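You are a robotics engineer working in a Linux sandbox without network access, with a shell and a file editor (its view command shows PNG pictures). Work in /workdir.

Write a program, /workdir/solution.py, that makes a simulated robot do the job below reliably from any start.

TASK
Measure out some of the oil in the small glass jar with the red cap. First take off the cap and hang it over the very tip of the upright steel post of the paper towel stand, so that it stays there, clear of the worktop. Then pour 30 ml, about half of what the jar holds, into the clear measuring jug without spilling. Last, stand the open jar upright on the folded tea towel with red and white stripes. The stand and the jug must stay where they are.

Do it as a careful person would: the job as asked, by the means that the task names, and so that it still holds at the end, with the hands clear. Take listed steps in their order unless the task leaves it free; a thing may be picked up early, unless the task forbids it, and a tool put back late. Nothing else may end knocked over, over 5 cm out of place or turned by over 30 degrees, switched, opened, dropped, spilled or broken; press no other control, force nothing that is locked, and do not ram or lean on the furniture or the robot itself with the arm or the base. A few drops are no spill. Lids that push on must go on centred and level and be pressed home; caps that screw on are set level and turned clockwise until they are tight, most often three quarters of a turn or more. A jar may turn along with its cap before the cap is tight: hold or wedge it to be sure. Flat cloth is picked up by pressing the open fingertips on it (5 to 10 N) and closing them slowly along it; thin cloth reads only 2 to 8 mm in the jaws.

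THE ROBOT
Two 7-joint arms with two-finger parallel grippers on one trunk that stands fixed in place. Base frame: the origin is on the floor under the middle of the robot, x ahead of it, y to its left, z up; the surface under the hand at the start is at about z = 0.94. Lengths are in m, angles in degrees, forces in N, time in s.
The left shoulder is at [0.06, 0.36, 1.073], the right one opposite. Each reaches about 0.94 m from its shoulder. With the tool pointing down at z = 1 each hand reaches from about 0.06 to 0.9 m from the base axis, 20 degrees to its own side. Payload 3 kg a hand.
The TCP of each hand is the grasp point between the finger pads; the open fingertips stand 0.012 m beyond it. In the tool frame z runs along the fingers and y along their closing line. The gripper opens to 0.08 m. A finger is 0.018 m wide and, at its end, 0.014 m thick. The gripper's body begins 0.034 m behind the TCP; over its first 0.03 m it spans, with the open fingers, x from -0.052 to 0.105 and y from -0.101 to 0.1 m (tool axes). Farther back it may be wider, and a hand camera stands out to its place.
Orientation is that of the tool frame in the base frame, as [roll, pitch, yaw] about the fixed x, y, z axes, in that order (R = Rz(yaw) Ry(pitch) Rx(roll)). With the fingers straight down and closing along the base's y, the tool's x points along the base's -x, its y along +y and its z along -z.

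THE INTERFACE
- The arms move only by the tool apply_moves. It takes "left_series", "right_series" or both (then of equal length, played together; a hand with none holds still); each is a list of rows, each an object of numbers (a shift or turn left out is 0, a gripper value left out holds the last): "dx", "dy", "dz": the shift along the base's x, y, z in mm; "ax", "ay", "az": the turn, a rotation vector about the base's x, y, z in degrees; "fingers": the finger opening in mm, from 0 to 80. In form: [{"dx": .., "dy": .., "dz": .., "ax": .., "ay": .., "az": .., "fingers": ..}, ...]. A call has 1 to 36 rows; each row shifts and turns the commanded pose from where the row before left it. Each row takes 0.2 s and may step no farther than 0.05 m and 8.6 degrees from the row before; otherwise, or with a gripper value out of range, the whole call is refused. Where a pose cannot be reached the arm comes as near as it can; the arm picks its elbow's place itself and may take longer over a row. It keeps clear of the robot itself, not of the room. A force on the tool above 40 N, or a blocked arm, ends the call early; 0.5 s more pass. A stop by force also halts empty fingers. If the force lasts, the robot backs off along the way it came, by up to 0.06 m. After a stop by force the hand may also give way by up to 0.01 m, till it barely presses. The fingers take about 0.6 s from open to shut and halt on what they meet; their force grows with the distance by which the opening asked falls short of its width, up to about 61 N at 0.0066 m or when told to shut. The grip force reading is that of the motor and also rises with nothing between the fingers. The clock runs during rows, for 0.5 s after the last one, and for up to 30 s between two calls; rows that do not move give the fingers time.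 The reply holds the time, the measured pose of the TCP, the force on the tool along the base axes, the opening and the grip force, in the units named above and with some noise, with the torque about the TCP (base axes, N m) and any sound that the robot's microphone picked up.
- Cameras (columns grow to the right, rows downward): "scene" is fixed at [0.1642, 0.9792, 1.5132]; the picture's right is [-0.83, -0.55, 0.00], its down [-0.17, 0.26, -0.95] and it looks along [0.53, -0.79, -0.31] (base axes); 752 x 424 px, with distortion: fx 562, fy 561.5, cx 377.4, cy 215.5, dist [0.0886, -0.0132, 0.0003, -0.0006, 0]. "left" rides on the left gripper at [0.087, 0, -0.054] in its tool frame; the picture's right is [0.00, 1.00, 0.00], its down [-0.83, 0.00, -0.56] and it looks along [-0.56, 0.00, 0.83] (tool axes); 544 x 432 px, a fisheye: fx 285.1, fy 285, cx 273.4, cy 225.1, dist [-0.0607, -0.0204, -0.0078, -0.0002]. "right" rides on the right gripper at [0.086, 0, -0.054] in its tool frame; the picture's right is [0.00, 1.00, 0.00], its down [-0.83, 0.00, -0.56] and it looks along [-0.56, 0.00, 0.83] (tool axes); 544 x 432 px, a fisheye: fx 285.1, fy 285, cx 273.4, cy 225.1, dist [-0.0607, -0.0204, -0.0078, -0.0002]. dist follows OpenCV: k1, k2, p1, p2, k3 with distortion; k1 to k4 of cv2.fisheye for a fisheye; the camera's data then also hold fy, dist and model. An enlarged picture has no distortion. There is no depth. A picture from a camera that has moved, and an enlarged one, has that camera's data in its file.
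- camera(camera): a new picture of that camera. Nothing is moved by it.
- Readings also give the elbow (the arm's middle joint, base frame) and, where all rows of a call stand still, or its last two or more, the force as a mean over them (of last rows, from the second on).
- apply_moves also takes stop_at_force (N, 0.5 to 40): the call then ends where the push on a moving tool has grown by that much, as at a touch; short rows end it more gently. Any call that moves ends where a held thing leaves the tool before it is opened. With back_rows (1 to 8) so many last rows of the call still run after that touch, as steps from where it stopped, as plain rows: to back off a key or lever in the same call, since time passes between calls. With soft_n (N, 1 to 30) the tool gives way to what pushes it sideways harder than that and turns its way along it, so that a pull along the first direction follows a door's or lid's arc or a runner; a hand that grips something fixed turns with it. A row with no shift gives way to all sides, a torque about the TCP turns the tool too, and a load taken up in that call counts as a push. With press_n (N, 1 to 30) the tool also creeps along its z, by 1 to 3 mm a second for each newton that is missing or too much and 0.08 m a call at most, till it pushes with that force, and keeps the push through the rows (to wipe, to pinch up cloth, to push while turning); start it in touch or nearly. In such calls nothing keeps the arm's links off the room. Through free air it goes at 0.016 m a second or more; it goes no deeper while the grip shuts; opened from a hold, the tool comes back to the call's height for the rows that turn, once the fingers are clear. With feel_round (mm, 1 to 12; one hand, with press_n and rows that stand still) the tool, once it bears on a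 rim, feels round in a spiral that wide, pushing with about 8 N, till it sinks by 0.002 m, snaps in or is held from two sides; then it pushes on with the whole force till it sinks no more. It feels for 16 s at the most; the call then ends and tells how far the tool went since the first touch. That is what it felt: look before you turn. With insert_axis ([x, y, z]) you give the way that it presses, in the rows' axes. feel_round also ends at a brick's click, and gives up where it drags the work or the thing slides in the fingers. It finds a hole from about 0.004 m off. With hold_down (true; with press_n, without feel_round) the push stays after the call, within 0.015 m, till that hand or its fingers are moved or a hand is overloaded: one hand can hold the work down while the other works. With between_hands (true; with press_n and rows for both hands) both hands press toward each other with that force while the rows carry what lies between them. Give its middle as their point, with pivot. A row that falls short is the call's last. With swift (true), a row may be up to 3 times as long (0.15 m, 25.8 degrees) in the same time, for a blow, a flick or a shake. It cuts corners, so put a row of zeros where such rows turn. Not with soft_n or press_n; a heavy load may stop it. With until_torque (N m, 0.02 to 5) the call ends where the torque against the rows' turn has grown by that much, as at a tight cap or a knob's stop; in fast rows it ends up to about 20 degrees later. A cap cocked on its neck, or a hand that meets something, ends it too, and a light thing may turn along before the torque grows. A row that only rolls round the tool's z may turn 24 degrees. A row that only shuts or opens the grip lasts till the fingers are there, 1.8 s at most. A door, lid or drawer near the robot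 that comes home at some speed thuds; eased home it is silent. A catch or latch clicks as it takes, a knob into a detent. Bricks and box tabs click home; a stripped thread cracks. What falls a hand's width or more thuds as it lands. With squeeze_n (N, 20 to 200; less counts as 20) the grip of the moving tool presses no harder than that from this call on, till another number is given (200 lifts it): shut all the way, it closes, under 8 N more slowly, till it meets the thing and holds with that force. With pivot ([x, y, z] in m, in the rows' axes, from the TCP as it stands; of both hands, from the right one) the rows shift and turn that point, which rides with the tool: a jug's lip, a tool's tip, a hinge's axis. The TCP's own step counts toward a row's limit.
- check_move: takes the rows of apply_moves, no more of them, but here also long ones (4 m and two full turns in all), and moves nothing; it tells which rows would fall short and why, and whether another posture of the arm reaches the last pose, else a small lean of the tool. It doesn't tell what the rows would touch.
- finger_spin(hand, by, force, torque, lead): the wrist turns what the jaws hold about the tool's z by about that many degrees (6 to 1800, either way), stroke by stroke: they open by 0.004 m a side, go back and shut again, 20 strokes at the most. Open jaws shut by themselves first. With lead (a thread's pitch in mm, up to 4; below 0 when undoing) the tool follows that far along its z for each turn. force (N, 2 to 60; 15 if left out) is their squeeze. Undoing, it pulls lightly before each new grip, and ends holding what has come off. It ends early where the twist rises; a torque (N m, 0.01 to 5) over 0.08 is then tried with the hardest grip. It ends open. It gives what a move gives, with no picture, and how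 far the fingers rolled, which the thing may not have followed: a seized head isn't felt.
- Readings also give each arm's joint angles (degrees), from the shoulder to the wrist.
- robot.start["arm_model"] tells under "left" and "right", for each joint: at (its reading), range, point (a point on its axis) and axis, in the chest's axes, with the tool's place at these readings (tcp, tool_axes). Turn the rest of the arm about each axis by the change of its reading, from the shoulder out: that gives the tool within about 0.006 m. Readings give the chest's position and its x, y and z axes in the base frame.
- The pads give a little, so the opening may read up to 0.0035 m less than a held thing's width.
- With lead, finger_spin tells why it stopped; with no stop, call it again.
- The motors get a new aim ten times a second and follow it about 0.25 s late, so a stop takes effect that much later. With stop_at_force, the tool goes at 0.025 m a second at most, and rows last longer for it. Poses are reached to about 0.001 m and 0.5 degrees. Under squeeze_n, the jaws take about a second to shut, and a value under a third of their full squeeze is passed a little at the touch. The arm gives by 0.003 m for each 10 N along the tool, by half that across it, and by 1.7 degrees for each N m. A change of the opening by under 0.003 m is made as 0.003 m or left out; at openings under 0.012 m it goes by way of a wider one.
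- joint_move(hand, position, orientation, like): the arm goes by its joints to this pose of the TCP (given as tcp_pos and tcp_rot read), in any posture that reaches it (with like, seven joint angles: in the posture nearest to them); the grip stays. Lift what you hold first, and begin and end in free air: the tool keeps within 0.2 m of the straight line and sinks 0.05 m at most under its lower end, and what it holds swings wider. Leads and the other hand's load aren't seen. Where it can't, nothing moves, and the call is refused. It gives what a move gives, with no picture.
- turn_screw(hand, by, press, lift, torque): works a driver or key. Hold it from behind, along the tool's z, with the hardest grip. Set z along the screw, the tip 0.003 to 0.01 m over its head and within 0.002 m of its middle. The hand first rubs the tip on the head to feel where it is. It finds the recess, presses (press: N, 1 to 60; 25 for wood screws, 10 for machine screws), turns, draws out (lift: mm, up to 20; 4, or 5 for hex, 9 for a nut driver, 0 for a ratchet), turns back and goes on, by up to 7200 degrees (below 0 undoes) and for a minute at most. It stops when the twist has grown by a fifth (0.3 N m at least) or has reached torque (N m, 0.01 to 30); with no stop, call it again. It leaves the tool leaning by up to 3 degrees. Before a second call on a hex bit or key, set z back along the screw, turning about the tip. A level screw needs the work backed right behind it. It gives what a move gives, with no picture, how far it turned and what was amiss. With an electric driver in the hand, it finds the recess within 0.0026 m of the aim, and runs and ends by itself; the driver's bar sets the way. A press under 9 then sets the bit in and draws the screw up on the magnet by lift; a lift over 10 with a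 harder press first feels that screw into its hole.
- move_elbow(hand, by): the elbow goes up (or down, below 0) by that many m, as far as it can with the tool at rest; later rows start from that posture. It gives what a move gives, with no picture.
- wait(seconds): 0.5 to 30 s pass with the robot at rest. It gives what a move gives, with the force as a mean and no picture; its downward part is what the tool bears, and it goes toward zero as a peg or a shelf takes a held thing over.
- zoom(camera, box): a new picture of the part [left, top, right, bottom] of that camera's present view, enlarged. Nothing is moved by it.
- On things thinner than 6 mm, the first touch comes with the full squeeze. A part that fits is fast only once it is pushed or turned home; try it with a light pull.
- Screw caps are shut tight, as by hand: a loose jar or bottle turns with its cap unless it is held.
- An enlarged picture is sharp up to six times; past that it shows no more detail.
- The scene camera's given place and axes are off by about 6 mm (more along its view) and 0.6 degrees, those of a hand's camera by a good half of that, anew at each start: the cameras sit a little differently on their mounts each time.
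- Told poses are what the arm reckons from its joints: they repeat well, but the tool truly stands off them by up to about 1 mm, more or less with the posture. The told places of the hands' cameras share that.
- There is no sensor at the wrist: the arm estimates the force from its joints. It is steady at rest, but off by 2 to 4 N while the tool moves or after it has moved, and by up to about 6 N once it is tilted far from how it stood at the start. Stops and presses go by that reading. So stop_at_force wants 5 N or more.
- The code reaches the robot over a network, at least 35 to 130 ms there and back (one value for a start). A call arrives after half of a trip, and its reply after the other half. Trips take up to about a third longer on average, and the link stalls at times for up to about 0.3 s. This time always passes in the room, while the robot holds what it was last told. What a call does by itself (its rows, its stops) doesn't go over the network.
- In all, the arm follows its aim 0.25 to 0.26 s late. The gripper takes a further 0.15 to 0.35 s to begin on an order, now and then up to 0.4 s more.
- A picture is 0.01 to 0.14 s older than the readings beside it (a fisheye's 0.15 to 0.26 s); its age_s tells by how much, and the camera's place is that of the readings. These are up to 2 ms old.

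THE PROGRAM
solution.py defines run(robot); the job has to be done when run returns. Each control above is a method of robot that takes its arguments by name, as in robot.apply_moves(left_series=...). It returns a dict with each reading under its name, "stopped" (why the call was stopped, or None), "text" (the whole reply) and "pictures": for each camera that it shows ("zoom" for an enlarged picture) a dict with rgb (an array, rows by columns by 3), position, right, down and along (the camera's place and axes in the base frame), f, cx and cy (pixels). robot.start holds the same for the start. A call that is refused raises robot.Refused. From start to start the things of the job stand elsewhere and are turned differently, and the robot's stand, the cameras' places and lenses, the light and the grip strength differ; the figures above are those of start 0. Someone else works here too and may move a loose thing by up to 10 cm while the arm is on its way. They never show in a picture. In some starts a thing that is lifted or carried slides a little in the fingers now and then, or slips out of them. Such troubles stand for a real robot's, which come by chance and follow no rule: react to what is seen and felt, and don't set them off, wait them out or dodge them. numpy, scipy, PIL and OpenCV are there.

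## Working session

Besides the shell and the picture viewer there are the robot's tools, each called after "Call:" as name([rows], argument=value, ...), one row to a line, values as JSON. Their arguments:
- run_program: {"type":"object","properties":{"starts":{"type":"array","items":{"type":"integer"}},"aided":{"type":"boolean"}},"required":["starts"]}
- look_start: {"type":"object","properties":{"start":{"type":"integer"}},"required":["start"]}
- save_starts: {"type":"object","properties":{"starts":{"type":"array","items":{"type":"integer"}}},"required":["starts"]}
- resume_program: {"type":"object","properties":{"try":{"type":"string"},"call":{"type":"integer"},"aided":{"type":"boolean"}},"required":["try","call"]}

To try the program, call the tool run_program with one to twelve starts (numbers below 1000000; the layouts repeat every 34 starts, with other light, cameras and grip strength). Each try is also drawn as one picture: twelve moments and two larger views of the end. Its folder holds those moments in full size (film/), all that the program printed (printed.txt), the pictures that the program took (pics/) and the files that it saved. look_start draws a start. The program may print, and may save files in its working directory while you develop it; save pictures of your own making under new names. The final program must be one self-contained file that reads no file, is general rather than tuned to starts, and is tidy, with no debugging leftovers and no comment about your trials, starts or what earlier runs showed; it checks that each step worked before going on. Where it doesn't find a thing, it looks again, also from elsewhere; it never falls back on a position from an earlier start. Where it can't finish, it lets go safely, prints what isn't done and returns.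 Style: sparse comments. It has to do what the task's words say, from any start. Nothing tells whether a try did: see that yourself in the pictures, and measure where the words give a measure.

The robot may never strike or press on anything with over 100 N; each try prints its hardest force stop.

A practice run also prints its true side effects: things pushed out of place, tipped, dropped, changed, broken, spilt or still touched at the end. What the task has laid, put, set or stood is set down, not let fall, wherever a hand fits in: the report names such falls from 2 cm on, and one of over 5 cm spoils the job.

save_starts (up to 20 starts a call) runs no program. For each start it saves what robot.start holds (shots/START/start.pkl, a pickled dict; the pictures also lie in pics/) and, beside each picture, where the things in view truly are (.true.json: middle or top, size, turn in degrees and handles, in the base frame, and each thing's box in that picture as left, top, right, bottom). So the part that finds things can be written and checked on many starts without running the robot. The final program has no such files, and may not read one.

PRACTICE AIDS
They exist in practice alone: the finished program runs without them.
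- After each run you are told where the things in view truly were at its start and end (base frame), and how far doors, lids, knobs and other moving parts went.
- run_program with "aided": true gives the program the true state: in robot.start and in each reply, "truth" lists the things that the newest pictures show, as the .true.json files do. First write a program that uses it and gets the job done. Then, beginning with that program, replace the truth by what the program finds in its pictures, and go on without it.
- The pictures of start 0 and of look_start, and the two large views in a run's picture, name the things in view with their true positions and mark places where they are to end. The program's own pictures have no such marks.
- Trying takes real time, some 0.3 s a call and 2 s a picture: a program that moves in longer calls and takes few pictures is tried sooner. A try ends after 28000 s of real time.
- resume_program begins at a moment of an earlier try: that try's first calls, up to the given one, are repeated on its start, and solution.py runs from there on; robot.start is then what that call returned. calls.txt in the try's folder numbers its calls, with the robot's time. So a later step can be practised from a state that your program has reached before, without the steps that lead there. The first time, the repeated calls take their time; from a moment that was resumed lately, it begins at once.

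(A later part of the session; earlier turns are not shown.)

```bash
cd /workdir && cat src/i_job.py
```

```text
# ---------------------------------------------------------------- the job

WANTED = 30.0
ML_PER_METRE = 1e6 * np.pi * OIL_RADIUS ** 2
# The height of the oil that stays in the jar when it is held at a tilt for five seconds.
KEPT_LEVELS, KEPT_AT_TILT = [0.008, 0.016, 0.022, 0.028, 0.0417, 0.066], [96, 91, 88, 85, 80, 71]
STATION = np.array([0.40, 0.0, 1.265])      # the jar's foot, where both hands work on it
GRIP_HEIGHT = {"left": 0.042, "right": 0.02}
BODY_TOP, NECK_GRIP, CAP_GRIP = 0.08, 0.099, 0.01


class Job(Hands):
    """Each step can be begun again from whatever a failed try has left."""

    def __init__(self, robot):
        super().__init__(robot)
        self.capper, self.holder = "right", "left"
        self.label_turned, self.opened, self.seated, self.full = False, False, True, None

    def prepare(self):
        """The right hand sees to the cap, unless the post is beyond it."""
        self.survey()
        self.home = self.cap - CAP_TOP * UP
        for hand, pitch in itertools.product(("right", "left"), (35, 22)):
            if self.choose(hand, self.hang_options(hand, pitch), ("post", "alone"), seeds=60):
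                self.capper, self.holder, self.hang_pitch = hand, OTHER[hand], pitch
                return
        raise Trouble("the post is out of reach")

    def bearer(self):
        for hand, load in self.held.items():
            if load.name == "jar":
                return hand
        raise Missing("the jar is no longer in a hand")

    def stand_by(self, hand):
        """Wait beside the station, looking at it."""
        options = []
        for swing in (0, -10, 10):
            axes = tool_axes(INWARD[hand] + swing, 0)
            place = STATION + GRIP_HEIGHT[hand] * UP
            options.append((abs(swing) / 20, [(place - 0.12 * axes[:, 2], axes), (place, axes)]))
        self.reach(hand, options, ("hand",))

    def show_jar(self, hand):
        """Hold the jar upright at the station, with the fingers pointing inward."""
        axes = righting(self.told[hand][1] @ self.held[hand].axis) @ self.told[hand][1]
        axes = turn(UP, INWARD[hand] - azimuth_of(axes[:, 2])) @ axes
        place = STATION - axes @ self.held[hand].base
        if gap(self.told[hand], (place, axes))[0] > 0.02:
            self.reach(hand, [(0, [(place - 0.05 * axes[:, 2], axes), (place, axes)])], ("hand",))
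        self.slide(hand, (place, axes))

    def sight_jar(self, hand):
        """Look at the open jar, which may have slid down in the other hand. Gives its foot and the picture."""
        foot = self.base(OTHER[hand])
        for size in (0.14, 0.2):
            picture = self.look(hand, foot + 0.055 * UP, size)
            seen, fit = fit_ring(picture, foot)
            if fit > 0.48:
                self.hold(OTHER[hand], "jar", np.r_[foot[:2], seen[2]])
                return seen, picture
        return None, None

    def take_jar(self, hand, height, radius, retreat):
        foot = self.base(OTHER[hand])
        place = foot + height * UP + 0.002 * self.told[hand][1][:, 2]
        if not self.approach(hand, place) or not self.shut_on(hand, radius):
            raise Trouble(f"the {hand} hand could not take the jar")
        self.hold(hand, "jar", foot)
        self.let_go(OTHER[hand], retreat)

    def pass_jar(self, hand, height=None):
        """This hand takes the jar by its body, if the other has it."""
        if self.bearer() == hand:
            return
        self.back_off(hand, 0.05)
        self.show_jar(OTHER[hand])
        self.stand_by(hand)
        self.sight_jar(hand)
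        free = [h for h in np.arange(0.016, 0.067, 0.001) if abs(h - self.grip_height(OTHER[hand])) > 0.0245]
        self.take_jar(hand, min(free, key=lambda h: abs(h - (height or GRIP_HEIGHT[hand]))), JAR_RADIUS, 0.09)

    # ------------------------------------------------------------ opening the jar

    def open_jar(self):
        if not self.held:
            self.pick_jar()
        if not self.label_turned:
            if self.held[self.bearer()].axis[2] > -0.75:
                self.take_by_cap()
            self.give_to_holder()
        self.unscrew()

    def pick_jar(self):
        hand, self.label_turned = self.capper, False
        self.park(self.holder)
        for _ in range(4):
            if self.last_seen is not None:
                self.find_jar([], hand, self.last_seen)
            if self.jar_axis[2] < 0.5:
                self.find_jar([], hand, self.cap - 0.05 * self.jar_axis)
            self.last_seen = self.cap
            if self.jar_axis[2] < 0.5:
                return self.pick_lying_jar()
            if self.grip_from_above():
                self.hold(hand, "jar", self.cap - CAP_TOP * UP)
                del self.columns["jar"]
                self.shift(hand, 0.02 * UP, step=0.004)
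                return self.shift(hand, 0.06 * UP)
        raise Trouble("the jar could not be picked up")

    def grip_from_above(self):
        hand = self.capper
        place, facing, options = self.cap - CAP_GRIP * UP, self.facing(hand, self.cap), []
        for pitch, swing, side in itertools.product((90, 70, 55), range(-140, 141, 20), (-90, 90)):
            first, axes = tool_axes(facing + swing + side, pitch), tool_axes(facing + swing, pitch)
            options.append(((90 - pitch) / 20 + (abs(swing) + abs(swing + side)) / 300,
                            [(place - 0.08 * first[:, 2], first), (place - 0.08 * axes[:, 2], axes), (place, axes)]))
        _, second, _ = self.reach(hand, options, ("jar",))
        if not self.centre_cap(hand, second) or not self.approach(hand, self.cap - CAP_GRIP * UP):
            return False
        top = self.see_cap(hand, self.cap, SHUT_CAP, 0.006 * LEVEL, 0.5)
        if top is not None and np.linalg.norm(top - self.cap) < 0.005 and self.shut_on(hand, CAP_RADIUS):
            return True
        self.grip(hand, 80)
        self.slide(hand, second)
        return False

    def pick_lying_jar(self):
        way = self.jar_axis
        foot = self.cap - CAP_TOP * way
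        grips = [(rank / 3 + abs(pitch - 90) / 15 + roll / 90, foot + height * way,
                  tool_axes(azimuth_of(way), pitch) @ turn(UP, roll))
                 for rank, height in enumerate((0.06, 0.02, 0.097)) for pitch in (90, 110, 70, 122, 58)
                 for roll in (0, 180)]
        self.take_fallen(self.capper, "jar", foot, way, grips)

    def take_by_cap(self):
        """Change a grip from the side for one from above, by which the jar can be turned."""
        self.pass_jar(self.holder, 0.048 if self.grip_height(self.bearer()) < 0.04 else 0.025)
        swings = (-90, 90) if self.grip_height(self.holder) < 0.028 else (0, -20, 20, 180)
        self.hold(self.capper, "jar", self.grip_cap(CAP_GRIP, swings, 0) - CAP_TOP * UP)
        self.let_go(self.holder, 0.09)

    def grip_cap(self, depth, swings, twist):
        """Shut the jaws on the cap of the jar in the other hand, from above and with room to twist. Gives its top."""
        hand = self.capper
        top = self.base(self.holder) + CAP_TOP * UP
        options = [(abs(swing) / 300, [(top + height * UP, tool_axes(INWARD[hand] + swing + roll, 90))
                                       for height, roll in ((0.035, 0), (-depth, 0), (-depth, twist))])
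                   for swing in swings]
        self.reach(hand, options, ("hand",))
        top = self.see_cap(hand, top, SHUT_CAP, np.diag([0.012, 0.012, 0.016]))
        if top is None or not self.approach(hand, top - depth * UP) or not self.shut_on(hand, CAP_RADIUS):
            raise Trouble("the cap could not be gripped")
        self.hold(self.holder, "jar", top - CAP_TOP * UP)
        return top

    def present(self, swings):
        """Bring the jar, held by its cap, to the station."""
        hand = self.capper
        options, now = [], self.told[hand][1]
        for penalty, swing in swings:
            axes = turn(UP, swing) @ righting(now @ self.held[hand].axis) @ now
            place = STATION - axes @ self.held[hand].base
            options.append((penalty, [(place, axes), (place - 0.04 * axes[:, 2], axes)]))
        self.reach(hand, options)

    def hanging_foot(self):
        """The foot of the jar that hangs by its cap, which may have slid down in the fingers."""
        hand = self.capper
        top = self.see_cap(hand, self.base(hand) + (CAP_TOP - 0.004) * UP, SHUT_CAP, [0.012 * UP], 0.25)
        if top is not None:
            self.hold(hand, "jar", top - CAP_TOP * UP)
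        return self.base(hand)

    def give_to_holder(self):
        """The label is turned to the left hand's side, so that the right camera will see the oil."""
        hand = self.holder
        inward = INWARD[self.capper] + 90 - azimuth_of(self.told[self.capper][1][:, 1])
        self.present([(abs(swing) / 100, inward + swing) for swing in range(-180, 180, 30)])
        for tolerance in (20, 30, 45, 181):
            self.stand_by(hand)
            foot = self.hanging_foot()
            label, seen, shown = fit_label(self.look(hand, foot + 0.055 * UP, 0.13), foot)
            wrong = (INWARD["right"] - label + 180) % 360 - 180
            if abs(wrong) < tolerance:
                break
            self.present([(abs(swing) / 20, wrong + swing) for swing in range(-45, 46, 15)])
        if shown > 0.5:
            self.lens_shift[hand] += (foot - seen) @ self.told[hand][1]
        self.take_jar(hand, GRIP_HEIGHT[hand], JAR_RADIUS, 0.04)
        self.label_turned = True

    def unscrew(self):
        """The cap is left resting loose on the jar, to be taken again from the side."""
        hand = self.capper
        self.grip_cap(0.005, range(-180, 180, 30), 90)
        place, axes = self.told[hand]
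        self.slide(hand, (place, turn(UP, 70) @ axes), swing=4)
        for _ in range(4):
            stopped = self.call("finger_spin", hand=hand, by=-720, lead=-3, force=GENTLE)["stopped"]
            self.told[hand] = self.pose(hand)
            if "come off" in (stopped or ""):
                break
        else:
            raise Trouble("the cap did not come off")
        self.opened = True
        self.feel(hand, -0.012 * UP, 6)
        self.let_go(hand, 0.05)

    # ------------------------------------------------------------ hanging up the cap

    def hang(self):
        """A cap that has fallen goes back on the jar first, where it can be turned over and gripped anew."""
        hand = self.capper
        self.bearer()
        for _ in range(5):
            if hand in self.held:
                self.rest_cap()
            if not self.take_cap(self.hang_pitch if self.seated else 0):
                self.fetch_cap()
            elif self.seated:
                return self.hang_cap()
            else:
                self.see_held_cap(hand)
                self.hold(hand, "cap", self.base(hand) + CAP_HEIGHT * UP, -UP)
        raise Trouble("the cap could not be gripped the right way up")

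    def take_cap(self, pitch):
        """Take the loose cap off the jar from the side. False if it is not there."""
        hand = self.capper
        self.show_jar(self.holder)
        top = self.base(self.holder) + (LOOSE_CAP_TOP if self.seated else JAR_HEIGHT + CAP_HEIGHT) * UP
        now = azimuth_of(self.told[hand][1][:, 1]) - 90
        self.reach(hand, [(abs(swing) / 100, [(top + 0.055 * UP, tool_axes(now + swing, 90))])
                          for swing in range(-180, 180, 30)], ("hand",))
        top = self.see_cap(hand, top, RESTING_CAP if self.seated else LOOSE_CAP, np.diag([0.008, 0.008, 0.016]), 0.65)
        if top is None:
            return False
        options = []
        for swing in (0, -20, 20, -40, 40):
            axes, place = tool_axes(INWARD[hand] + swing, pitch), top - 0.007 * UP
            options.append((abs(swing) / 60, [(place - 0.07 * axes[:, 2], axes), (place, axes),
                                              (place + 0.04 * UP, axes)]))
        axes = self.reach(hand, options, ("hand",))[0][1]
        top = self.see_cap(hand, top, LOOSE_CAP, [0.006 * axes[:, 1], 0.008 * UP])
        if top is None or not self.approach(hand, top - 0.007 * UP) or not self.shut_on(hand, CAP_RADIUS, GENTLE):
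            raise Trouble("the loose cap could not be gripped")
        self.hold(hand, "cap", top - CAP_HEIGHT * UP)
        if self.feel(hand, 0.02 * UP, 12):
            self.let_go(hand)
            self.unscrew()
            raise Trouble("the cap was not free")
        self.shift(hand, 0.02 * UP, step=0.005)
        self.back_off(hand, 0.06)
        return True

    def fetch_cap(self):
        hand = self.capper
        self.draw_back()
        self.park(self.holder)
        middle, axis = self.search("cap", lambda p: find_cap(p, self.free_places(), "cap"), 0.7, [], hand,
                                   self.last_seen)
        self.last_seen = middle
        facing, standing = self.facing(hand, middle), axis[2] > 0.5
        azimuths = facing + np.arange(-180, 180, 20) if standing else azimuth_of(axis) + np.array([0, 180])
        grips = [(abs(pitch - 90) / 20 - heading(azimuth) @ heading(facing), middle + 0.008 * UP * standing,
                  tool_axes(azimuth, pitch)) for azimuth in azimuths for pitch in (90, 76, 66, 108, 122, 134)]
        self.take_fallen(hand, "cap", middle - CAP_HEIGHT / 2 * axis, axis, grips)
        self.park(hand)

    def rest_cap(self):
        """Set the cap on the jar's mouth. It sinks over the neck only if it is the right way up."""
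        hand = self.capper
        self.show_jar(self.holder)
        _, axes = self.carry_over(hand, self.base(self.holder) + JAR_HEIGHT * UP,
                                  self.upright_turns(hand, self.held[hand].axis), ("hand",))
        seen, _ = self.sight_jar(hand)
        mouth = (self.base(self.holder) if seen is None else seen) + JAR_HEIGHT * UP
        self.touch_down(hand, (mouth - axes @ self.held[hand].base, axes))
        on_rim = self.told[hand]
        if self.base(hand)[2] > mouth[2] - 0.006:
            self.call("apply_moves", **{hand + "_series": [{}, {}]}, press_n=8, feel_round=5, insert_axis=[0, 0, -1])
            self.told[hand] = self.pose(hand)
        self.seated = self.base(hand)[2] <= mouth[2] - 0.006
        if not self.seated:
            self.slide(hand, on_rim)
        self.let_go(hand, 0.05)

    def across_loop(self, azimuth):
        return 0 if self.loop is None else abs(np.sin(np.radians(azimuth - self.loop)))

    def hang_options(self, hand, pitch):
        """The cap balances best if the jaws, which centre it, close across the loop's plane."""
        options, tip = [], self.tip
        for swing in range(-75, 76, 15):
            azimuth = self.facing(hand, tip) + swing
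            axes, back = tool_axes(azimuth, pitch), tip + 0.03 * UP - 0.06 * heading(azimuth)
            places = [back + 0.06 * axes[:, 1], back, back - 0.06 * axes[:, 1], tip + 0.025 * UP,
                      tip - 0.007 * UP, tip - 0.007 * UP - 0.07 * axes[:, 2]]
            options.append((abs(swing) / 100 + 2 * self.across_loop(azimuth) ** 2, [(p, axes) for p in places]))
        return options

    def balance_cap(self):
        """Lower the cap until it bears on the tip with its very middle."""
        hand, borne = self.capper, False
        for _ in range(6):
            if not self.see_legs(hand) and not borne:
                raise Trouble("the post was not seen under the cap")
            off = (self.tip - self.base(hand)) * [1, 1, 0]
            if borne and abs(off @ heading(self.loop + 90)) < 0.0003:
                break
            self.shift(hand, off + 0.006 * borne * UP)
            met = self.feel(hand, (self.tip[2] - 0.024 - self.base(hand)[2]) * UP, 6)
            borne = met and self.base(hand)[2] < self.tip[2] - 0.011
            if not borne:
                self.shift(hand, (self.tip[2] + 0.014 - self.base(hand)[2]) * UP)
                self.see_held_cap(hand)
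        if not borne:
            raise Trouble("the cap did not go over the tip")

    def hang_cap(self):
        hand = self.capper
        for _ in range(5):
            first_look = self.loop is None
            poses = self.reach(hand, self.hang_options(hand, self.hang_pitch), ("post",))
            self.see_held_cap(hand)
            if not self.see_post(hand, poses[:3]):
                self.find_post([], hand, self.tip)
            elif not first_look or self.across_loop(azimuth_of(poses[0][1][:, 2])) < 0.6:
                break
        else:
            raise Trouble("the tip of the post was not seen")
        self.see_held_cap(hand)
        self.shift(hand, self.tip + 0.014 * UP - self.base(hand))
        self.balance_cap()
        self.last_seen = self.tip
        self.let_go(hand, 0.07, 22)
        if not self.cap_hangs(hand):
            raise Trouble("the cap did not stay on the post")

    # ------------------------------------------------------------ pouring

    def pour(self):
        """Pour a little short, measure, and top up."""
        self.pass_jar("left")
        level = self.measure_oil(0.05 if self.full is None else self.full - 0.012)
        self.full = self.full or level
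        goal, bias, spare = self.full - WANTED / ML_PER_METRE, 0.0, 0.005
        for _ in range(6):
            if (level - goal) * ML_PER_METRE < 1.5:
                break
            if self.grip_height("left") > 0.056:
                self.pass_jar("right")
                self.pass_jar("left")
            tilt = np.interp(goal + spare, KEPT_LEVELS, KEPT_AT_TILT) + bias
            self.tip_jar(tilt)
            level = self.measure_oil(goal + spare)
            bias, spare = tilt - np.interp(level, KEPT_LEVELS, KEPT_AT_TILT), 0.0003
        poured = (self.full - level) * ML_PER_METRE
        if abs(poured - WANTED) > 3:
            raise Trouble(f"{poured:.0f} ml were poured")
        print(f"Poured {poured:.1f} ml.")

    def measure_oil(self, expected):
        """The height of the oil in the jar, seen by the right camera from just below it."""
        self.show_jar("left")
        for swing in (0, 0, -20, 20):
            foot, options = self.base("left"), []
            for aside in (0, -10, 10):
                azimuth = INWARD["right"] + swing + aside
                eye = foot + (expected - 0.012) * UP - 0.17 * heading(azimuth)
                options.append((abs(aside) / 20, [(eye - tool_axes(azimuth, 34) @ LENS, tool_axes(azimuth, 34))]))
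            self.reach("right", options)
            self.call("wait", seconds=1.5)
            seen, picture = self.sight_jar("right")
            if seen is None:
                continue
            level, fit = fit_level(picture, seen, expected - 0.016, min(expected + 0.02, 0.068))
            if fit > 0.12:
                if 0.003 < seen[2] + level - picture["position"][2] < 0.024:
                    return level
                expected = level
        raise Trouble("the oil's level was not seen")

    def pour_pose(self, azimuth, tilt, away=0.0):
        """The left hand's pose that has the jar's lip over the jug and all of the jar above the rim."""
        _, foot, axis = self.held["left"]
        axes = tool_axes(azimuth, tilt)
        lip = foot + JAR_HEIGHT * axis + NECK_RADIUS * np.cross([0, 1, 0], axis)
        height = 0.019 + JAR_HEIGHT * max(0, np.cos(np.radians(tilt))) + away
        return self.jug - (0.008 + away / 3) * heading(azimuth) + height * UP - axes @ lip, axes

    def tip_jar(self, tilt):
        """Hold the jar over the jug at this tilt, once the jug has been seen to be there."""
        self.back_off("left", 0.05)
        for attempt in range(3):
            facing = self.facing("left", self.jug)
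            options = [(abs(swing + 45) / 200,
                        [self.pour_pose(facing + swing, t, away)
                         for t, away in ((25, 0.1), (55, 0.13), (55, 0), (75, 0), (95, 0))])
                       for swing in range(-120, 121, 15)]
            hover, high, low, _, _ = self.reach("left", options, ("jug",))
            self.slide("left", high)
            if attempt == 2 or self.jug_stayed("left"):
                break
            self.slide("left", hover)
            self.find_jug([], "left", self.jug)
        azimuth = azimuth_of(hover[1][:, 2])
        self.slide("left", low)
        if not self.play("left", [self.pour_pose(azimuth, t) for t in np.linspace(55, tilt, int(tilt / 1.5) - 35)]):
            self.call("wait", seconds=5)
        self.slide("left", low, swing=4)
        self.slide("left", hover)

    # ------------------------------------------------------------ standing the jar

    def stand(self):
        if self.grip_height(self.bearer()) < BODY_TOP:
            self.pass_jar("right")
            self.take_neck(self.towel_pitch())
        self.stand_jar()

    def towel_pitch(self):
        plans = [(self.choose("left", self.towel_options(pitch), ("worktop",)), pitch) for pitch in (50, 42, 60)]
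        plans = [(best[0] + abs(pitch - 50) / 30, pitch) for best, pitch in plans if best is not None]
        if not plans:
            raise Trouble("the towel is out of reach")
        return min(plans)[1]

    def take_neck(self, pitch):
        """The left hand takes the jar by its top, slanting, so that it can come down to the worktop."""
        self.show_jar("right")
        place, options = self.base("right") + NECK_GRIP * UP, []
        for swing in (0, -20, 20, -40, 40):
            axes = tool_axes(INWARD["left"] + swing, pitch)
            options.append((abs(swing) / 60, [(place - 0.07 * axes[:, 2], axes), (place, axes)]))
        self.reach("left", options, ("hand",))
        self.sight_jar("left")
        self.take_jar("left", NECK_GRIP, NECK_RADIUS if self.opened else CAP_RADIUS, 0.12)

    def towel_options(self, pitch):
        options = []
        facing = self.facing("left", self.towel)
        for along, across in itertools.product((0, 0.015, 0.03, 0.045, 0.06), (0, -0.025, 0.025)):
            shift = across * heading(facing + 90) - along * heading(facing)
            if (np.abs(shift @ self.towel_axes)[:2] > TOWEL_HALF - JAR_RADIUS - 0.01).any():
                continue
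            for swing in (0, -15, 15, -30, 30, -45, 45):
                axes, place = tool_axes(facing + swing, pitch), self.towel + shift + NECK_GRIP * UP
                places = [place + 0.16 * UP - 0.1 * heading(facing + swing), place + 0.11 * UP, place,
                          place - 0.035 * axes[:, 2], place - 0.035 * axes[:, 2] + 0.08 * UP]
                options.append((30 * np.linalg.norm(shift) + abs(swing) / 200, [(p, axes) for p in places]))
        return options

    def stand_jar(self):
        pitch = np.degrees(np.arcsin(-self.held["left"].axis[2]))
        for attempt in range(3):
            _, above, down, _, _ = self.reach("left", self.towel_options(pitch), ("worktop",))
            if attempt == 2 or self.towel_stayed("left"):
                break
            self.find_towel([], "left", self.towel)
        self.slide("left", above)
        self.touch_down("left", down)
        foot = np.r_[self.base("left")[:2], self.towel[2]]
        self.let_go("left", 0.035, 26)
        self.shift("left", 0.04 * UP)
        picture = self.look("left", foot + 0.06 * UP, 0.14)
        self.shift("left", 0.06 * UP)
        if fit_label(picture, foot)[2] < 0.25 and fit_ring(picture, foot)[1] < 0.35:
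            raise Missing("the jar was not seen standing")

    # ------------------------------------------------------------ the whole

    def lay_cap_down(self):
        hand = self.capper
        if hand in self.held and self.held[hand].name == "cap":
            facing = self.facing(hand, self.home)
            self.set_down(hand, self.home, [(abs(pitch - 90) / 10 + abs(swing) / 200, tool_axes(facing + swing, pitch))
                                            for pitch in (90, 70) for swing in range(-90, 91, 30)])
            self.park(hand)

    def put_jar_back(self):
        if any(load.name == "jar" for load in self.held.values()):
            if self.grip_height(self.bearer()) < BODY_TOP:
                self.pass_jar("right")
                self.take_neck(60)
            hand = self.bearer()
            self.set_down(hand, self.home, self.upright_turns(hand, self.held[hand].axis))

    def attempt(self, task, step):
        for _ in range(4):
            try:
                step()
                return True
            except Trouble as trouble:
                reason = trouble
            self.draw_back()
            if isinstance(reason, Missing):
                break
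        print(f"Not done: {task} ({reason}).")
        return False

    def run(self):
        if self.attempt("finding the things", self.prepare) and self.attempt("taking off the cap", self.open_jar):
            self.attempt("hanging the cap on the post", self.hang)
            self.attempt("putting the cap down", self.lay_cap_down)
            self.attempt("pouring 30 ml into the jug", self.pour)
            self.attempt("standing the jar on the towel", self.stand)
        else:
            print("Not done: hanging up the cap, pouring the oil, standing the jar on the towel.")
        self.attempt("putting the jar down", self.put_jar_back)
```

```bash
cd /workdir && cat src/g_eyes.py src/h_hands.py
```

```text
# ---------------------------------------------------------------- looking

LENS = np.array([0.087, 0, -0.054])
LOOKOUT_HEIGHT = 1.38
INWARD = {"left": -90, "right": 90}
MOVED = 0.02


class Eyes(Rig):
    """Knows where the things stand, and looks at them again before they are used."""

    def facing(self, hand, place):
        return azimuth_of(place - self.arms[hand].shoulder)

    def upright_turns(self, hand, axis):
        """(penalty, axes) for the turns of the hand that have this tool direction upright."""
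        axes = righting(self.told[hand][1] @ axis) @ self.told[hand][1]
        return [(abs(swing) / 200, turn(UP, swing) @ axes) for swing in range(-180, 180, 30)]

    def park(self, hand):
        """Draw a hand back to its own side."""
        place = self.arms[hand].shoulder + [0.36, 0, 0.3] - 0.03 * heading(INWARD[hand])
        turns = [(abs(swing) / 60, tool_axes(INWARD[hand] / 3 + swing, 60)) for swing in (0, -30, 30)]
        if self.upright[hand] is not None:
            turns = self.upright_turns(hand, self.upright[hand])
        self.reach(hand, [(penalty, [(place, axes)]) for penalty, axes in turns])

    def look_over(self, hand, target, swing=0):
        """A wide picture of the target from high above the things. The jar is never tipped for it."""
        if self.upright[hand] is not None:
            self.park(hand)
            picture = self.look_over(OTHER[hand], target, swing)
            self.park(OTHER[hand])
            return picture
        options = []
        for elevation, aside in itertools.product((65, 50, 80, 38), (0, -20, 20, -45, 45)):
            azimuth = self.facing(hand, target) + swing + aside
            sight, axes = tool_axes(azimuth, elevation)[:, 2], tool_axes(azimuth, min(90, elevation + 25))
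            eye = target + sight * (LOOKOUT_HEIGHT - target[2]) / sight[2]
            options.append((abs(elevation - 65) / 20 + abs(aside) / 30, [(eye - axes @ LENS, axes)]))
        self.reach(hand, options)
        return self.look(hand)

    def search(self, name, finder, least, pictures, hand, near):
        """What the finder makes of the pictures; more are taken from other places until it is sure."""
        for aside, swing in ((0, 0), (0, 40), (0, -40), (0.25, 0), (-0.25, 0), (None, None)):
            for shown in (pictures, pictures[-1:])[:len(pictures)]:
                found, fit = finder(shown)
                if fit >= least:
                    return found
            if aside is not None:
                pictures.append(self.look_over(hand, np.array([near[0], near[1] + aside, WORKTOP + 0.06]), swing))
        raise Missing(f"the {name} was not found")

    def floor(self, places, margin=0.0):
        """The height of the worktop, or of the stand's disc, under the places."""
        return WORKTOP + DISC_HEIGHT * (np.linalg.norm((places - self.tip)[:, :2], axis=1) < DISC[0] + margin)

    def free_places(self):
        """Where the jar or its cap may be: not at the towel, whose stripes are as red as the cap."""
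        places = worktop_places(self.island, 0, 0.004)
        places[:, 2] = self.floor(places)
        return places[(np.abs((places - self.towel) @ self.towel_axes)[:, :2] > TOWEL_HALF + 0.035).any(1)]

    def find_jar(self, pictures, hand, near):
        middle, axis = self.search("jar", lambda p: find_cap(p, self.free_places(), "jar"), 0.55,
                                   pictures, hand, near)
        self.jar_axis = axis if axis[2] > 0.5 else find_lie(pictures[-1], middle, axis)
        self.cap = middle + SHUT_CAP[2] / 2 * self.jar_axis
        self.columns["jar"] = [Column((*(self.cap - depth * self.jar_axis)[:2], middle[2] + 0.012), 0.025)
                               for depth in (0.03, 0.055, 0.085)]

    def find_post(self, pictures, hand, near):
        self.tip = self.search("stand", lambda p: find_stand(p, self.island), 0.6, pictures, hand, near)
        self.columns["post"] = [Column(self.tip, 0.016)]
        self.loop = None

    def jug_places(self):
        places = worktop_places(self.island, JUG_HEIGHT, 0.004)
        return places[np.linalg.norm((places - self.tip)[:, :2], axis=1) > 0.11]

    def find_jug(self, pictures, hand, near):
        self.jug = self.search("jug", lambda p: find_jug(p, self.jug_places()), 0.1, pictures, hand, near)
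        handle = [Column(self.jug + 0.082 * way - 0.01 * UP, 0.022) for way in find_handle(pictures[-1], self.jug)]
        self.columns["jug"] = [Column(self.jug, 0.066, 0.15)] + handle

    def find_towel(self, pictures, hand, near):
        self.towel, self.towel_axes = self.search("towel", lambda p: find_towel(p, self.island), 0.55,
                                                  pictures, hand, near)

    def survey(self):
        pictures = [self.framed(hand, self.robot.start["pictures"][hand]) for hand in OTHER]
        self.island = self.search("worktop", find_island, 0.45, pictures, "left", [0.55, 0.15])
        middle = self.island[0] + self.island[1] @ [0.3, 0, 0]
        self.find_post(pictures, "left", middle)
        jug, _ = find_jug(pictures, self.jug_places())
        pictures.append(self.look_over("left", jug - 0.07 * UP))
        self.find_jug(pictures, "left", middle)
        self.find_towel(pictures, "left", middle)
        self.find_jar(pictures, "right", middle)

    def see_cap(self, hand, guess, shape, spans, least=0.55, axis=UP):
        """The cap's top, from a close view."""
        top, fit = fit_cap(self.look(hand, guess - 0.01 * axis, 0.1), guess, shape, np.array(spans), axis)
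        return top if fit >= least else None

    def centre_cap(self, hand, second):
        """Two views, a quarter turn apart, give both the cap's place and the camera's place on the hand."""
        first, tops = self.told[hand], []
        for pose in (first, second):
            if pose is second:
                self.slide(hand, pose)
            tops.append(self.see_cap(hand, self.cap, SHUT_CAP, 0.024 * np.eye(3), 0.7))
            if tops[-1] is None:
                return False
        terms = np.vstack([np.c_[axes, -LEVEL.T] for _, axes in (first, second)])
        found = np.linalg.lstsq(terms, np.ravel(self.cap[2] * UP - np.array(tops)), rcond=None)[0]
        if np.linalg.norm(self.lens_shift[hand] + found[:3]) > 0.028:
            return False
        self.lens_shift[hand] += found[:3]
        self.cap = np.r_[found[3:], self.cap[2]]
        return True

    def see_post(self, hand, poses):
        """Close views of the tip from these poses. False if it is not where it was."""
        pictures = []
        for pose in poses:
            self.slide(hand, pose)
            pictures.append(self.look(hand, self.tip - 0.025 * UP, 0.1))
        tip, loop, fit = fit_post(pictures, self.tip)
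        if fit > 0.6:
            self.tip, self.loop = tip, loop
        return fit > 0.6

    def see_legs(self, hand):
        tip, fit = fit_legs(self.look(hand, self.tip, 0.1), self.tip, self.loop)
        if fit > 0.4:
            self.tip = tip
        return fit > 0.4

    def cap_hangs(self, hand):
        picture = self.look(hand, self.tip - 0.01 * UP, 0.1)
        patch = spread(self.tip - 0.008 * UP, np.array([0.012 * sideways(picture, self.tip), 0.008 * UP]), 0.001)
        return np.nan_to_num(sample(picture, patch[None], redness(picture))).mean() > 0.5

    def jug_stayed(self, hand):
        jug, margin = find_jug([self.look(hand)], spread(self.jug, 0.13 * LEVEL, 0.003))
        return margin > 0.1 and np.linalg.norm(jug - self.jug) < MOVED

    def towel_stayed(self, hand):
        (middle, _), fit = find_towel([self.look(hand)], self.island)
        return fit > 0.25 and np.linalg.norm(middle - self.towel) < 1.5 * MOVED
# ---------------------------------------------------------------- holding

Load = collections.namedtuple("Load", "name base axis")     # the middle of its underside, in the tool frame
SIZES = {"jar": (CAP_TOP, JAR_RADIUS), "cap": (CAP_HEIGHT, CAP_RADIUS)}
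EMPTY = 0.025       # jaws narrower than this hold nothing
GENTLE = 30


class Hands(Eyes):
    """Knows what each hand holds."""

    def __init__(self, robot):
        super().__init__(robot)
        self.held = {}
        self.last_seen = None

    def call(self, name, **arguments):
        """Every call also checks that the loads are still there."""
        reply = super().call(name, **arguments)
        if "left the tool" in (reply.get("stopped") or ""):
            super().call("wait", seconds=2)
        lost = {hand: load.name for hand, load in self.held.items() if self.width(hand) < EMPTY}
        for hand in lost:
            self.forget(hand)
            self.last_seen = self.pose(hand)[0]
        if lost:
            raise Trouble(f"the {min(lost.values())} slipped out of the fingers")
        return reply

    def hold(self, hand, name, base, axis=UP):
        (place, axes), (length, radius) = self.pose(hand), SIZES[name]
        centred = [1, 0, 1] if name == "cap" else 1
        load = self.held[hand] = Load(name, (base - place) @ axes * centred, axis @ axes)
        self.load[hand] = np.array([[*(load.base + share * length * load.axis), radius + 0.003]
                                    for share in (0.2, 0.5, 0.8)])
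        self.upright[hand] = load.axis if name == "jar" and axis[2] > 0.5 else None

    def forget(self, hand):
        self.held.pop(hand, None)
        self.load[hand], self.upright[hand] = np.zeros((0, 4)), None

    def see_held_cap(self, hand):
        """The jaws keep the cap in their middle, so that it also shows how far aside the camera sits."""
        place, axes = self.pose(hand)
        axis = axes @ self.held[hand].axis
        middle = self.base(hand) + CAP_HEIGHT / 2 * axis
        top, fit = fit_held_cap(self.look(hand, middle, 0.07), middle + CAP_HEIGHT / 2 * UP)
        if fit > 0.35:
            self.lens_shift[hand][1] -= (top - place) @ axes[:, 1]
            self.hold(hand, "cap", top - CAP_HEIGHT / 2 * (UP + axis), axis)

    def base(self, hand):
        place, axes = self.pose(hand)
        return place + axes @ self.held[hand].base

    def grip_height(self, hand):
        return -self.held[hand].base @ self.held[hand].axis

    def holds(self, hand, radius):
        return abs(self.width(hand) + 0.001 - 2 * radius) < 0.004

    def shut_on(self, hand, radius, squeeze=200):
        self.grip(hand, 0, squeeze)
        return self.holds(hand, radius)

    def shift(self, hand, by, **options):
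        place, axes = self.told[hand]
        self.slide(hand, (place + by, axes), **options)

    def back_off(self, hand, length=0.09):
        self.shift(hand, -length * self.told[hand][1][:, 2])

    def let_go(self, hand, retreat=0.06, play=16):
        """The jaws open wide only once they are clear. A pad that clings is rolled off."""
        place, axes = self.told[hand]
        self.forget(hand)
        self.grip(hand, min(80, 1000 * self.width(hand) + play))
        for roll in (28, -28, None):
            if not self.feel(hand, -0.02 * axes[:, 2], 10, step=0.004):
                break
            if roll is None:
                raise Trouble(f"the {hand} hand did not come free")
            for angle in (0, roll, 0):
                self.slide(hand, (place, turn(UP, angle) @ axes), swing=4)
        self.slide(hand, (place - retreat * axes[:, 2], axes))
        self.grip(hand, 80)

    def approach(self, hand, place):
        """Come to a place along the fingers, watching for anything in the way."""
        axes = self.told[hand][1]
        self.slide(hand, (place - 0.04 * axes[:, 2], axes))
        if self.feel(hand, 0.04 * axes[:, 2], 10, step=0.004):
            self.back_off(hand, 0.04)
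            return False
        return True

    def touch_down(self, hand, pose):
        """Lower the load until it is borne, which is expected at this pose."""
        place, axes = pose
        self.slide(hand, (place + 0.03 * UP, axes))
        for force in (6, 9):
            if not self.feel(hand, (place[2] - 0.016 - self.told[hand][0][2]) * UP, force):
                self.slide(hand, (place + 0.03 * UP, axes))
                raise Trouble(f"the {self.held[hand].name} did not come to rest")
            if self.told[hand][0][2] < place[2] + 0.006:
                return

    def carry_over(self, hand, spot, turns, meeting):
        """Bring the load over a spot, in the best of the (penalty, axes) turns. Gives the pose that sets it down."""
        load, options = self.held[hand], []
        length, radius = SIZES[load.name]
        for penalty, axes in turns:
            x, y, z = axes @ load.axis
            middle = spot + (length / 2 * abs(z) + radius * np.hypot(x, y)) * UP
            place = middle - axes @ (load.base + length / 2 * load.axis)
            options.append((penalty, [(place + 0.05 * UP, axes), (place, axes), (place - 0.05 * axes[:, 2], axes)]))
        return self.reach(hand, options, meeting)[1]

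    def set_down(self, hand, spot, turns):
        name = self.held[hand].name
        self.touch_down(hand, self.carry_over(hand, spot, turns, ("worktop",)))
        self.columns[name] = [Column(spot + SIZES[name][0] * UP, 0.025)]
        self.let_go(hand, 0.05)

    def take_fallen(self, hand, name, base, axis, grips):
        """Lift a fallen thing by the best (penalty, place, axes) grip."""
        options = []
        for penalty, place, axes in grips:
            tips = place + 0.012 * axes[:, 2] + np.outer(np.linspace(-0.054, 0.054, 13), axes[:, 1])
            lowest = tips[0, 2] - 0.009 * abs(axes[2, 0])
            rise = max(0, self.floor(tips, 0.015).max() + 0.004 - lowest)
            place = place + rise * UP
            options.append((penalty + 150 * rise,
                            [(place - 0.08 * axes[:, 2], axes), (place, axes), (place + 0.08 * UP, axes)]))
        place, _ = self.reach(hand, options, ("jar", "worktop"))[1]
        top = base + SIZES[name][0] * axis
        seen = self.see_cap(hand, top, CAP_ON[name][0], 0.01 * LEVEL, 0.65, axis)
        if seen is not None:
            place, base = place + seen - top, base + seen - top
        if not self.approach(hand, place) or self.grip(hand, 0, GENTLE if name == "cap" else 200) < EMPTY:
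            raise Trouble(f"the fallen {name} could not be gripped")
        self.hold(hand, name, base, axis)
        self.columns.pop(name, None)
        self.shift(hand, 0.08 * UP, step=0.01)

    def draw_back(self):
        """Open the hands that hold nothing and take them out of the way."""
        for hand in [hand for hand in OTHER if hand not in self.held]:
            with contextlib.suppress(Trouble):
                self.grip(hand, 80)
                self.back_off(hand, 0.05)
            with contextlib.suppress(Trouble):
                self.park(hand)
```

```bash
cd /workdir && cat src/d_plan.py src/e_rig.py
```

```text
# ---------------------------------------------------------------- planning

WORKTOP = 0.94
# The island's furniture, from the worktop's front corner: x range, y range, top.
FURNITURE = np.array([[0.495, 1.10, -3.0, 0.105, 1.14],     # raised bar
                      [0.060, 0.385, -0.84, -0.398, 1.075],  # dish rack
                      [0.000, 0.50, -3.0, -0.84, 1.35]])    # pots and tap
Column = collections.namedtuple("Column", "top radius taper", defaults=[0.0])
MAST = Column((-0.05, 0.0, 1.7), 0.045)
LEAST_ROOM = 0.008
GOOD_ROOM = 0.04
LEAST_UPRIGHT = np.cos(np.radians(35))
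ELBOW_UP = np.radians([15, -15, 0])


class Planner:
    """Chooses postures and paths that keep clear of the room and of the other arm."""

    def __init__(self, start):
        self.arms = {hand: Arm(start, hand) for hand in OTHER}
        self.q = {hand: np.radians(start[hand + "_joint angles"]) for hand in OTHER}
        self.load = {hand: np.zeros((0, 4)) for hand in OTHER}
        self.island = None
        self.columns = {"mast": [MAST]}
        self.random = np.random.default_rng(1)

    def balls(self, hand, q):
        arm, load = self.arms[hand], self.load[hand]
        tcp, axes = arm.pose(q)
        held = tcp[:, None] + np.einsum("nij,sj->nsi", axes, load[:, :3])
        return np.hstack([arm.balls(q), held]), np.r_[arm.radii, load[:, 3]]

    def room(self, hand, q, meeting=()):
        """The least clearance of each posture. What is named in meeting may touch fingers and load."""
        arm = self.arms[hand]
        at, radii = self.balls(hand, q)
        body = slice(0, len(arm.radii) - 4)
        z = at[..., 2]

        def least(name, distance):
            return (distance - radii)[:, body if name in meeting else slice(None)].min(1)

        def outside(*excess):
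            excess = np.stack(excess)
            return np.linalg.norm(np.maximum(excess, 0), axis=0) + np.minimum(excess.max(0), 0)

        found = [least("worktop", z - WORKTOP)]
        if self.island is not None:
            x, y = np.moveaxis((at - self.island[0]) @ self.island[1], -1, 0)[:2]
            found += [least("furniture", outside(np.maximum(x0 - x, x - x1), np.maximum(y0 - y, y - y1), z - top))
                      for x0, x1, y0, y1, top in FURNITURE]
        for name, columns in self.columns.items():
            for (x, y, top), radius, taper in columns:
                aside = np.hypot(at[..., 0] - x, at[..., 1] - y) - radius + taper * np.maximum(top - z, 0)
                found.append(least(name, outside(aside, z - top)))
        if "alone" not in meeting:
            others, other_radii = self.balls(OTHER[hand], self.q[OTHER[hand]])
            if "hand" in meeting:
                others, other_radii = others[:, body], other_radii[body]
            apart = distance.cdist(at.reshape(-1, 3), others[0]) - other_radii
            found.append(least("hand", apart.min(1).reshape(z.shape)))
        trunk = arm.shoulder - np.outer([0, 0.1, 0.2], UP)
        far = np.r_[arm.ball_link, np.full(len(self.load[hand]), 7)] >= 6
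        own = np.concatenate([at[:, :3], np.broadcast_to(trunk, (len(at), 3, 3))], axis=1)
        apart = np.linalg.norm(at[:, far, None] - own[:, None], axis=-1) - radii[far, None] - 0.075
        return np.min(found + [apart.min((1, 2))], axis=0)

    def seeds(self, hand, count):
        arm = self.arms[hand]
        spread = self.random.uniform(-1, 1, (count, 7)) * np.radians([70, 45, 70, 45, 120, 50, 150])
        return np.vstack([self.q[hand], spread + np.radians([20, 0, 0, 90, 0, 60, -45])]).clip(*arm.limits)

    def choose(self, hand, options, meeting=(), seeds=24):
        """Of (penalty, poses) options, the best one and the posture to begin its straight moves in."""
        arm, best = self.arms[hand], None
        for index in sorted(range(len(options)), key=lambda i: options[i][0]):
            penalty, poses = options[index]
            if best is not None and penalty >= best[0]:
                break
            if max(np.linalg.norm(p - arm.shoulder) for p, _ in poses) > 0.945:
                continue
            q, good = arm.solve(poses[-1], self.seeds(hand, seeds), steps=40)
            q = q[good & (q[:, 3] > np.radians(36))]
            if len(q):
                q = q[self.room(hand, q, meeting) > LEAST_ROOM]
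            if not len(q):
                continue
            path, good = arm.follow(q, poses[-2::-1])
            room = self.room(hand, path.reshape(-1, 7), meeting).reshape(path.shape[:2]).min(1)
            good &= (room > LEAST_ROOM) & (path[..., 3].min(1) > np.radians(36))
            cost = (penalty + 3 * np.maximum(0, 1 - room / GOOD_ROOM) ** 2
                    + 2 * np.maximum(0, 1 - arm.slack(path).min(1) / 0.3) ** 2
                    + 0.15 * np.linalg.norm(path[:, -1] - self.q[hand], axis=1)
                    + 0.25 * np.square(path[:, -1, :3] - ELBOW_UP).sum(1))
            for i in np.flatnonzero(good):
                if best is None or cost[i] < best[0]:
                    best = (cost[i], index, path[i, -1], room[i])
        return best

    def route(self, hand, goal, upright=None):
        """Postures that lead to the goal by straight moves of the joints, with a load's axis kept upright."""
        ends = np.array([self.q[hand], goal])
        at_ends = self.room(hand, ends) - 0.004

        def rise(q):
            return (self.arms[hand].pose(q)[1] @ upright)[:, 2].min()

        def free(a, b, margin):
            q = np.linspace(a, b, int(np.abs(b - a).max() / 0.04) + 2)
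            if upright is not None and rise(q) < min(LEAST_UPRIGHT, rise(ends) - 0.02):
                return False
            need = (at_ends + 0.04 * np.abs(q[:, None] - ends).max(-1)).min(1)
            return (self.room(hand, q) >= np.minimum(margin, need)).all()

        for margin, count in ((0.04, 0), (0.04, 8), (0.025, 20), (0.012, 40)):
            vias = self.vias(hand, ends, upright, count)
            nodes = np.vstack([ends, vias[self.room(hand, vias) > margin]]) if len(vias) else ends
            lengths, checked = distance.cdist(nodes, nodes) + 0.5, set()
            while len(checked) < 300:
                before = csgraph.dijkstra(lengths, indices=0, return_predecessors=True)[1]
                if before[1] < 0:
                    break
                path = [1]
                while path[0]:
                    path.insert(0, before[path[0]])
                for edge in set(zip(path, path[1:])) - checked:
                    checked.add(edge)
                    if not free(*nodes[list(edge)], margin):
                        lengths[edge] = 0
                        break
                else:
                    return list(nodes[path[1:]])
        return None

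    def vias(self, hand, ends, upright, count):
        """Postures between two others, with the hand drawn up and back."""
        arm, found = self.arms[hand], [np.zeros((0, 7))]
        for q in np.repeat(np.linspace(*ends, 5), count, axis=0):
            tcp, axes = (x[0] for x in arm.pose(q))
            if upright is not None:
                axes = righting(axes @ upright) @ axes
            up, back, inward = self.random.uniform(0, 1, 3) ** 2
            tcp = tcp + 0.2 * up * UP - 0.1 * back * axes[:, 2] + 0.25 * inward * (arm.shoulder - tcp)
            pose = tcp + self.random.normal(0, 0.02, 3), turn(UP, self.random.normal(0, 12)) @ axes
            q, good = arm.solve(pose, q + self.random.normal(0, 0.15, (2, 7)), steps=20)
            found.append(q[good][:1])
        return np.vstack(found)
# ---------------------------------------------------------------- driving

ROW_KEYS = ("dx", "dy", "dz", "ax", "ay", "az")


class Rig(Planner):
    """The robot itself, with the poses it was last told."""

    def __init__(self, robot):
        super().__init__(robot.start)
        self.robot, self.reading, self.at_rest = robot, robot.start, True
        self.told = {hand: self.pose(hand) for hand in OTHER}
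        self.missed = {}
        self.upright = {hand: None for hand in OTHER}
        self.lens = {hand: robot.start["pictures"][hand] for hand in OTHER}
        self.lens_pose = dict(self.told)
        self.lens_shift = {hand: np.zeros(3) for hand in OTHER}

    def call(self, name, **arguments):
        try:
            reply = getattr(self.robot, name)(**arguments)
        except self.robot.Refused as refusal:
            raise Refused(f"{name} was refused: {refusal}")
        if "left_tcp_pos" in reply:
            self.reading = reply
            for hand in OTHER:
                self.q[hand] = np.radians(reply[hand + "_joint angles"])
                self.missed[hand] = gap(self.told[hand], self.pose(hand))
                if self.missed[hand][0] > 0.0014 or self.missed[hand][1] > 1:
                    self.told[hand] = self.pose(hand)
        self.at_rest = name in ("wait", "camera", "zoom")
        return reply

    def pose(self, hand):
        angles = self.reading[hand + "_tcp_rot"]
        return np.array(self.reading[hand + "_tcp_pos"]), Rotation.from_euler("xyz", angles, True).as_matrix()

    def width(self, hand):
        return self.reading[hand + "_grip_width"]

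    def play(self, hand, poses, **options):
        """One row to each pose. Tells why the rows were stopped, if they were."""
        for first in range(0, len(poses), 36):
            rows = []
            for pose in poses[first:first + 36]:
                last, self.told[hand] = self.told[hand], pose
                twist = Rotation.from_matrix(pose[1] @ last[1].T).as_rotvec()
                rows.append(dict(zip(ROW_KEYS, map(float, np.r_[1000 * (pose[0] - last[0]), np.degrees(twist)]))))
            stopped = self.call("apply_moves", **{hand + "_series": rows}, **options)["stopped"]
            if stopped or self.missed[hand][0] > 0.008 or self.missed[hand][1] > 5:
                self.told[hand] = self.pose(hand)
                return stopped or "the pose was not reached"
        return None

    def slide(self, hand, pose, step=0.02, swing=6, **options):
        """An eased straight move that must get through."""
        distance, angle = gap(self.told[hand], pose)
        ticks = np.linspace(0, 1, int(1.5 * max(distance / step, angle / swing)) + 2)[1:]
        stopped = self.play(hand, [between(self.told[hand], pose, t * t * (3 - 2 * t)) for t in ticks], **options)
        if stopped:
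            raise Trouble(f"the {hand} hand was stopped: {stopped}")

    def feel(self, hand, shift, force, step=0.002):
        """A slow straight move. Tells whether it met that force."""
        place, axes = self.told[hand]
        ticks = np.linspace(0, 1, int(np.linalg.norm(shift) / step) + 2)[1:]
        return self.play(hand, [(place + t * shift, axes) for t in ticks], stop_at_force=force) is not None

    def grip(self, hand, millimetres, squeeze=200):
        self.call("apply_moves", **{hand + "_series": [{"fingers": millimetres}, {}, {}, {}]}, squeeze_n=squeeze)
        return self.width(hand)

    def bend(self, hand, q):
        """A short straight move of the joints, traced by rows if the robot will not make it."""
        poses = list(zip(*self.arms[hand].pose(np.linspace(self.q[hand], q, 31)[1:])))
        before, self.told[hand] = self.told[hand], poses[-1]
        with warnings.catch_warnings():
            warnings.simplefilter("ignore")
            angles = Rotation.from_matrix(poses[-1][1]).as_euler("xyz", degrees=True)
        try:
            return self.call("joint_move", hand=hand, position=poses[-1][0].tolist(), orientation=angles.tolist(),
                             like=np.degrees(q).tolist())["stopped"]
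        except Refused:
            self.told[hand] = before
            return self.play(hand, poses)

    def travel(self, hand, goal):
        """Go to a posture by short moves of the joints. False if the arm took another on the way."""
        if np.abs(goal - self.q[hand]).max() < 0.03:
            return True
        route = self.route(hand, goal, self.upright[hand])
        if route is None:
            raise Trouble(f"no free way for the {hand} arm")
        for last, via in zip([self.q[hand]] + route, route):
            for q in np.linspace(last, via, int(np.abs(via - last).max() / 0.9) + 2)[1:]:
                stopped = self.bend(hand, q)
                if stopped:
                    raise Trouble(f"the {hand} arm was stopped: {stopped}")
                if np.abs(self.q[hand] - q).max() > 0.2:
                    return False
        return True

    def reach(self, hand, options, meeting=()):
        """Go to the first pose of the best (penalty, poses) option and return its poses."""
        for _ in range(4):
            best = self.choose(hand, options, meeting) or self.choose(hand, options, meeting, seeds=90)
            if best is None:
                break
            if self.travel(hand, best[2]):
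                poses = options[best[1]][1]
                if np.any(np.array(gap(self.told[hand], poses[0])) > (0.001, 0.5)):
                    self.slide(hand, poses[0])
                return poses
        raise Trouble(f"the {hand} hand cannot reach its work")

    def view(self, hand):
        """The hand camera as it stands now, with the pixels of its first picture."""
        (place, axes), (first_place, first_axes) = self.pose(hand), self.lens_pose[hand]
        view = dict(self.lens[hand])
        for key in ("right", "down", "along"):
            view[key] = axes @ first_axes.T @ view[key]
        view["position"] = place + axes @ first_axes.T @ (view["position"] - first_place)
        return view

    def look(self, hand, at=None, size=0.0):
        """A picture from a hand, enlarged to show a ball of that size if one is given."""
        if not self.at_rest:
            self.call("wait", seconds=0.5)
        if at is None:
            picture = self.call("camera", camera=hand)["pictures"][hand]
        else:
            view = self.view(hand)
            height, width = view["rgb"].shape[:2]
            half = np.clip(view["f"] * size / 2 / np.linalg.norm(at - view["position"]), 45, height / 2 - 1)
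            u, v = np.clip(project(view, at), half, [width - half, height - half])
            box = [int(u - half), int(v - half), int(u + half), int(v + half)]
            picture = self.call("zoom", camera=hand, box=box)["pictures"]["zoom"]
        return self.framed(hand, picture)

    def framed(self, hand, picture):
        """The picture with its camera's true place, and the balls of the robot that may hide things in it."""
        balls = [self.balls(side, self.q[side]) for side in OTHER]
        return dict(picture, position=picture["position"] + self.pose(hand)[1] @ self.lens_shift[hand],
                    balls=(np.vstack([at[0] for at, _ in balls]), np.hstack([radii for _, radii in balls])))
```

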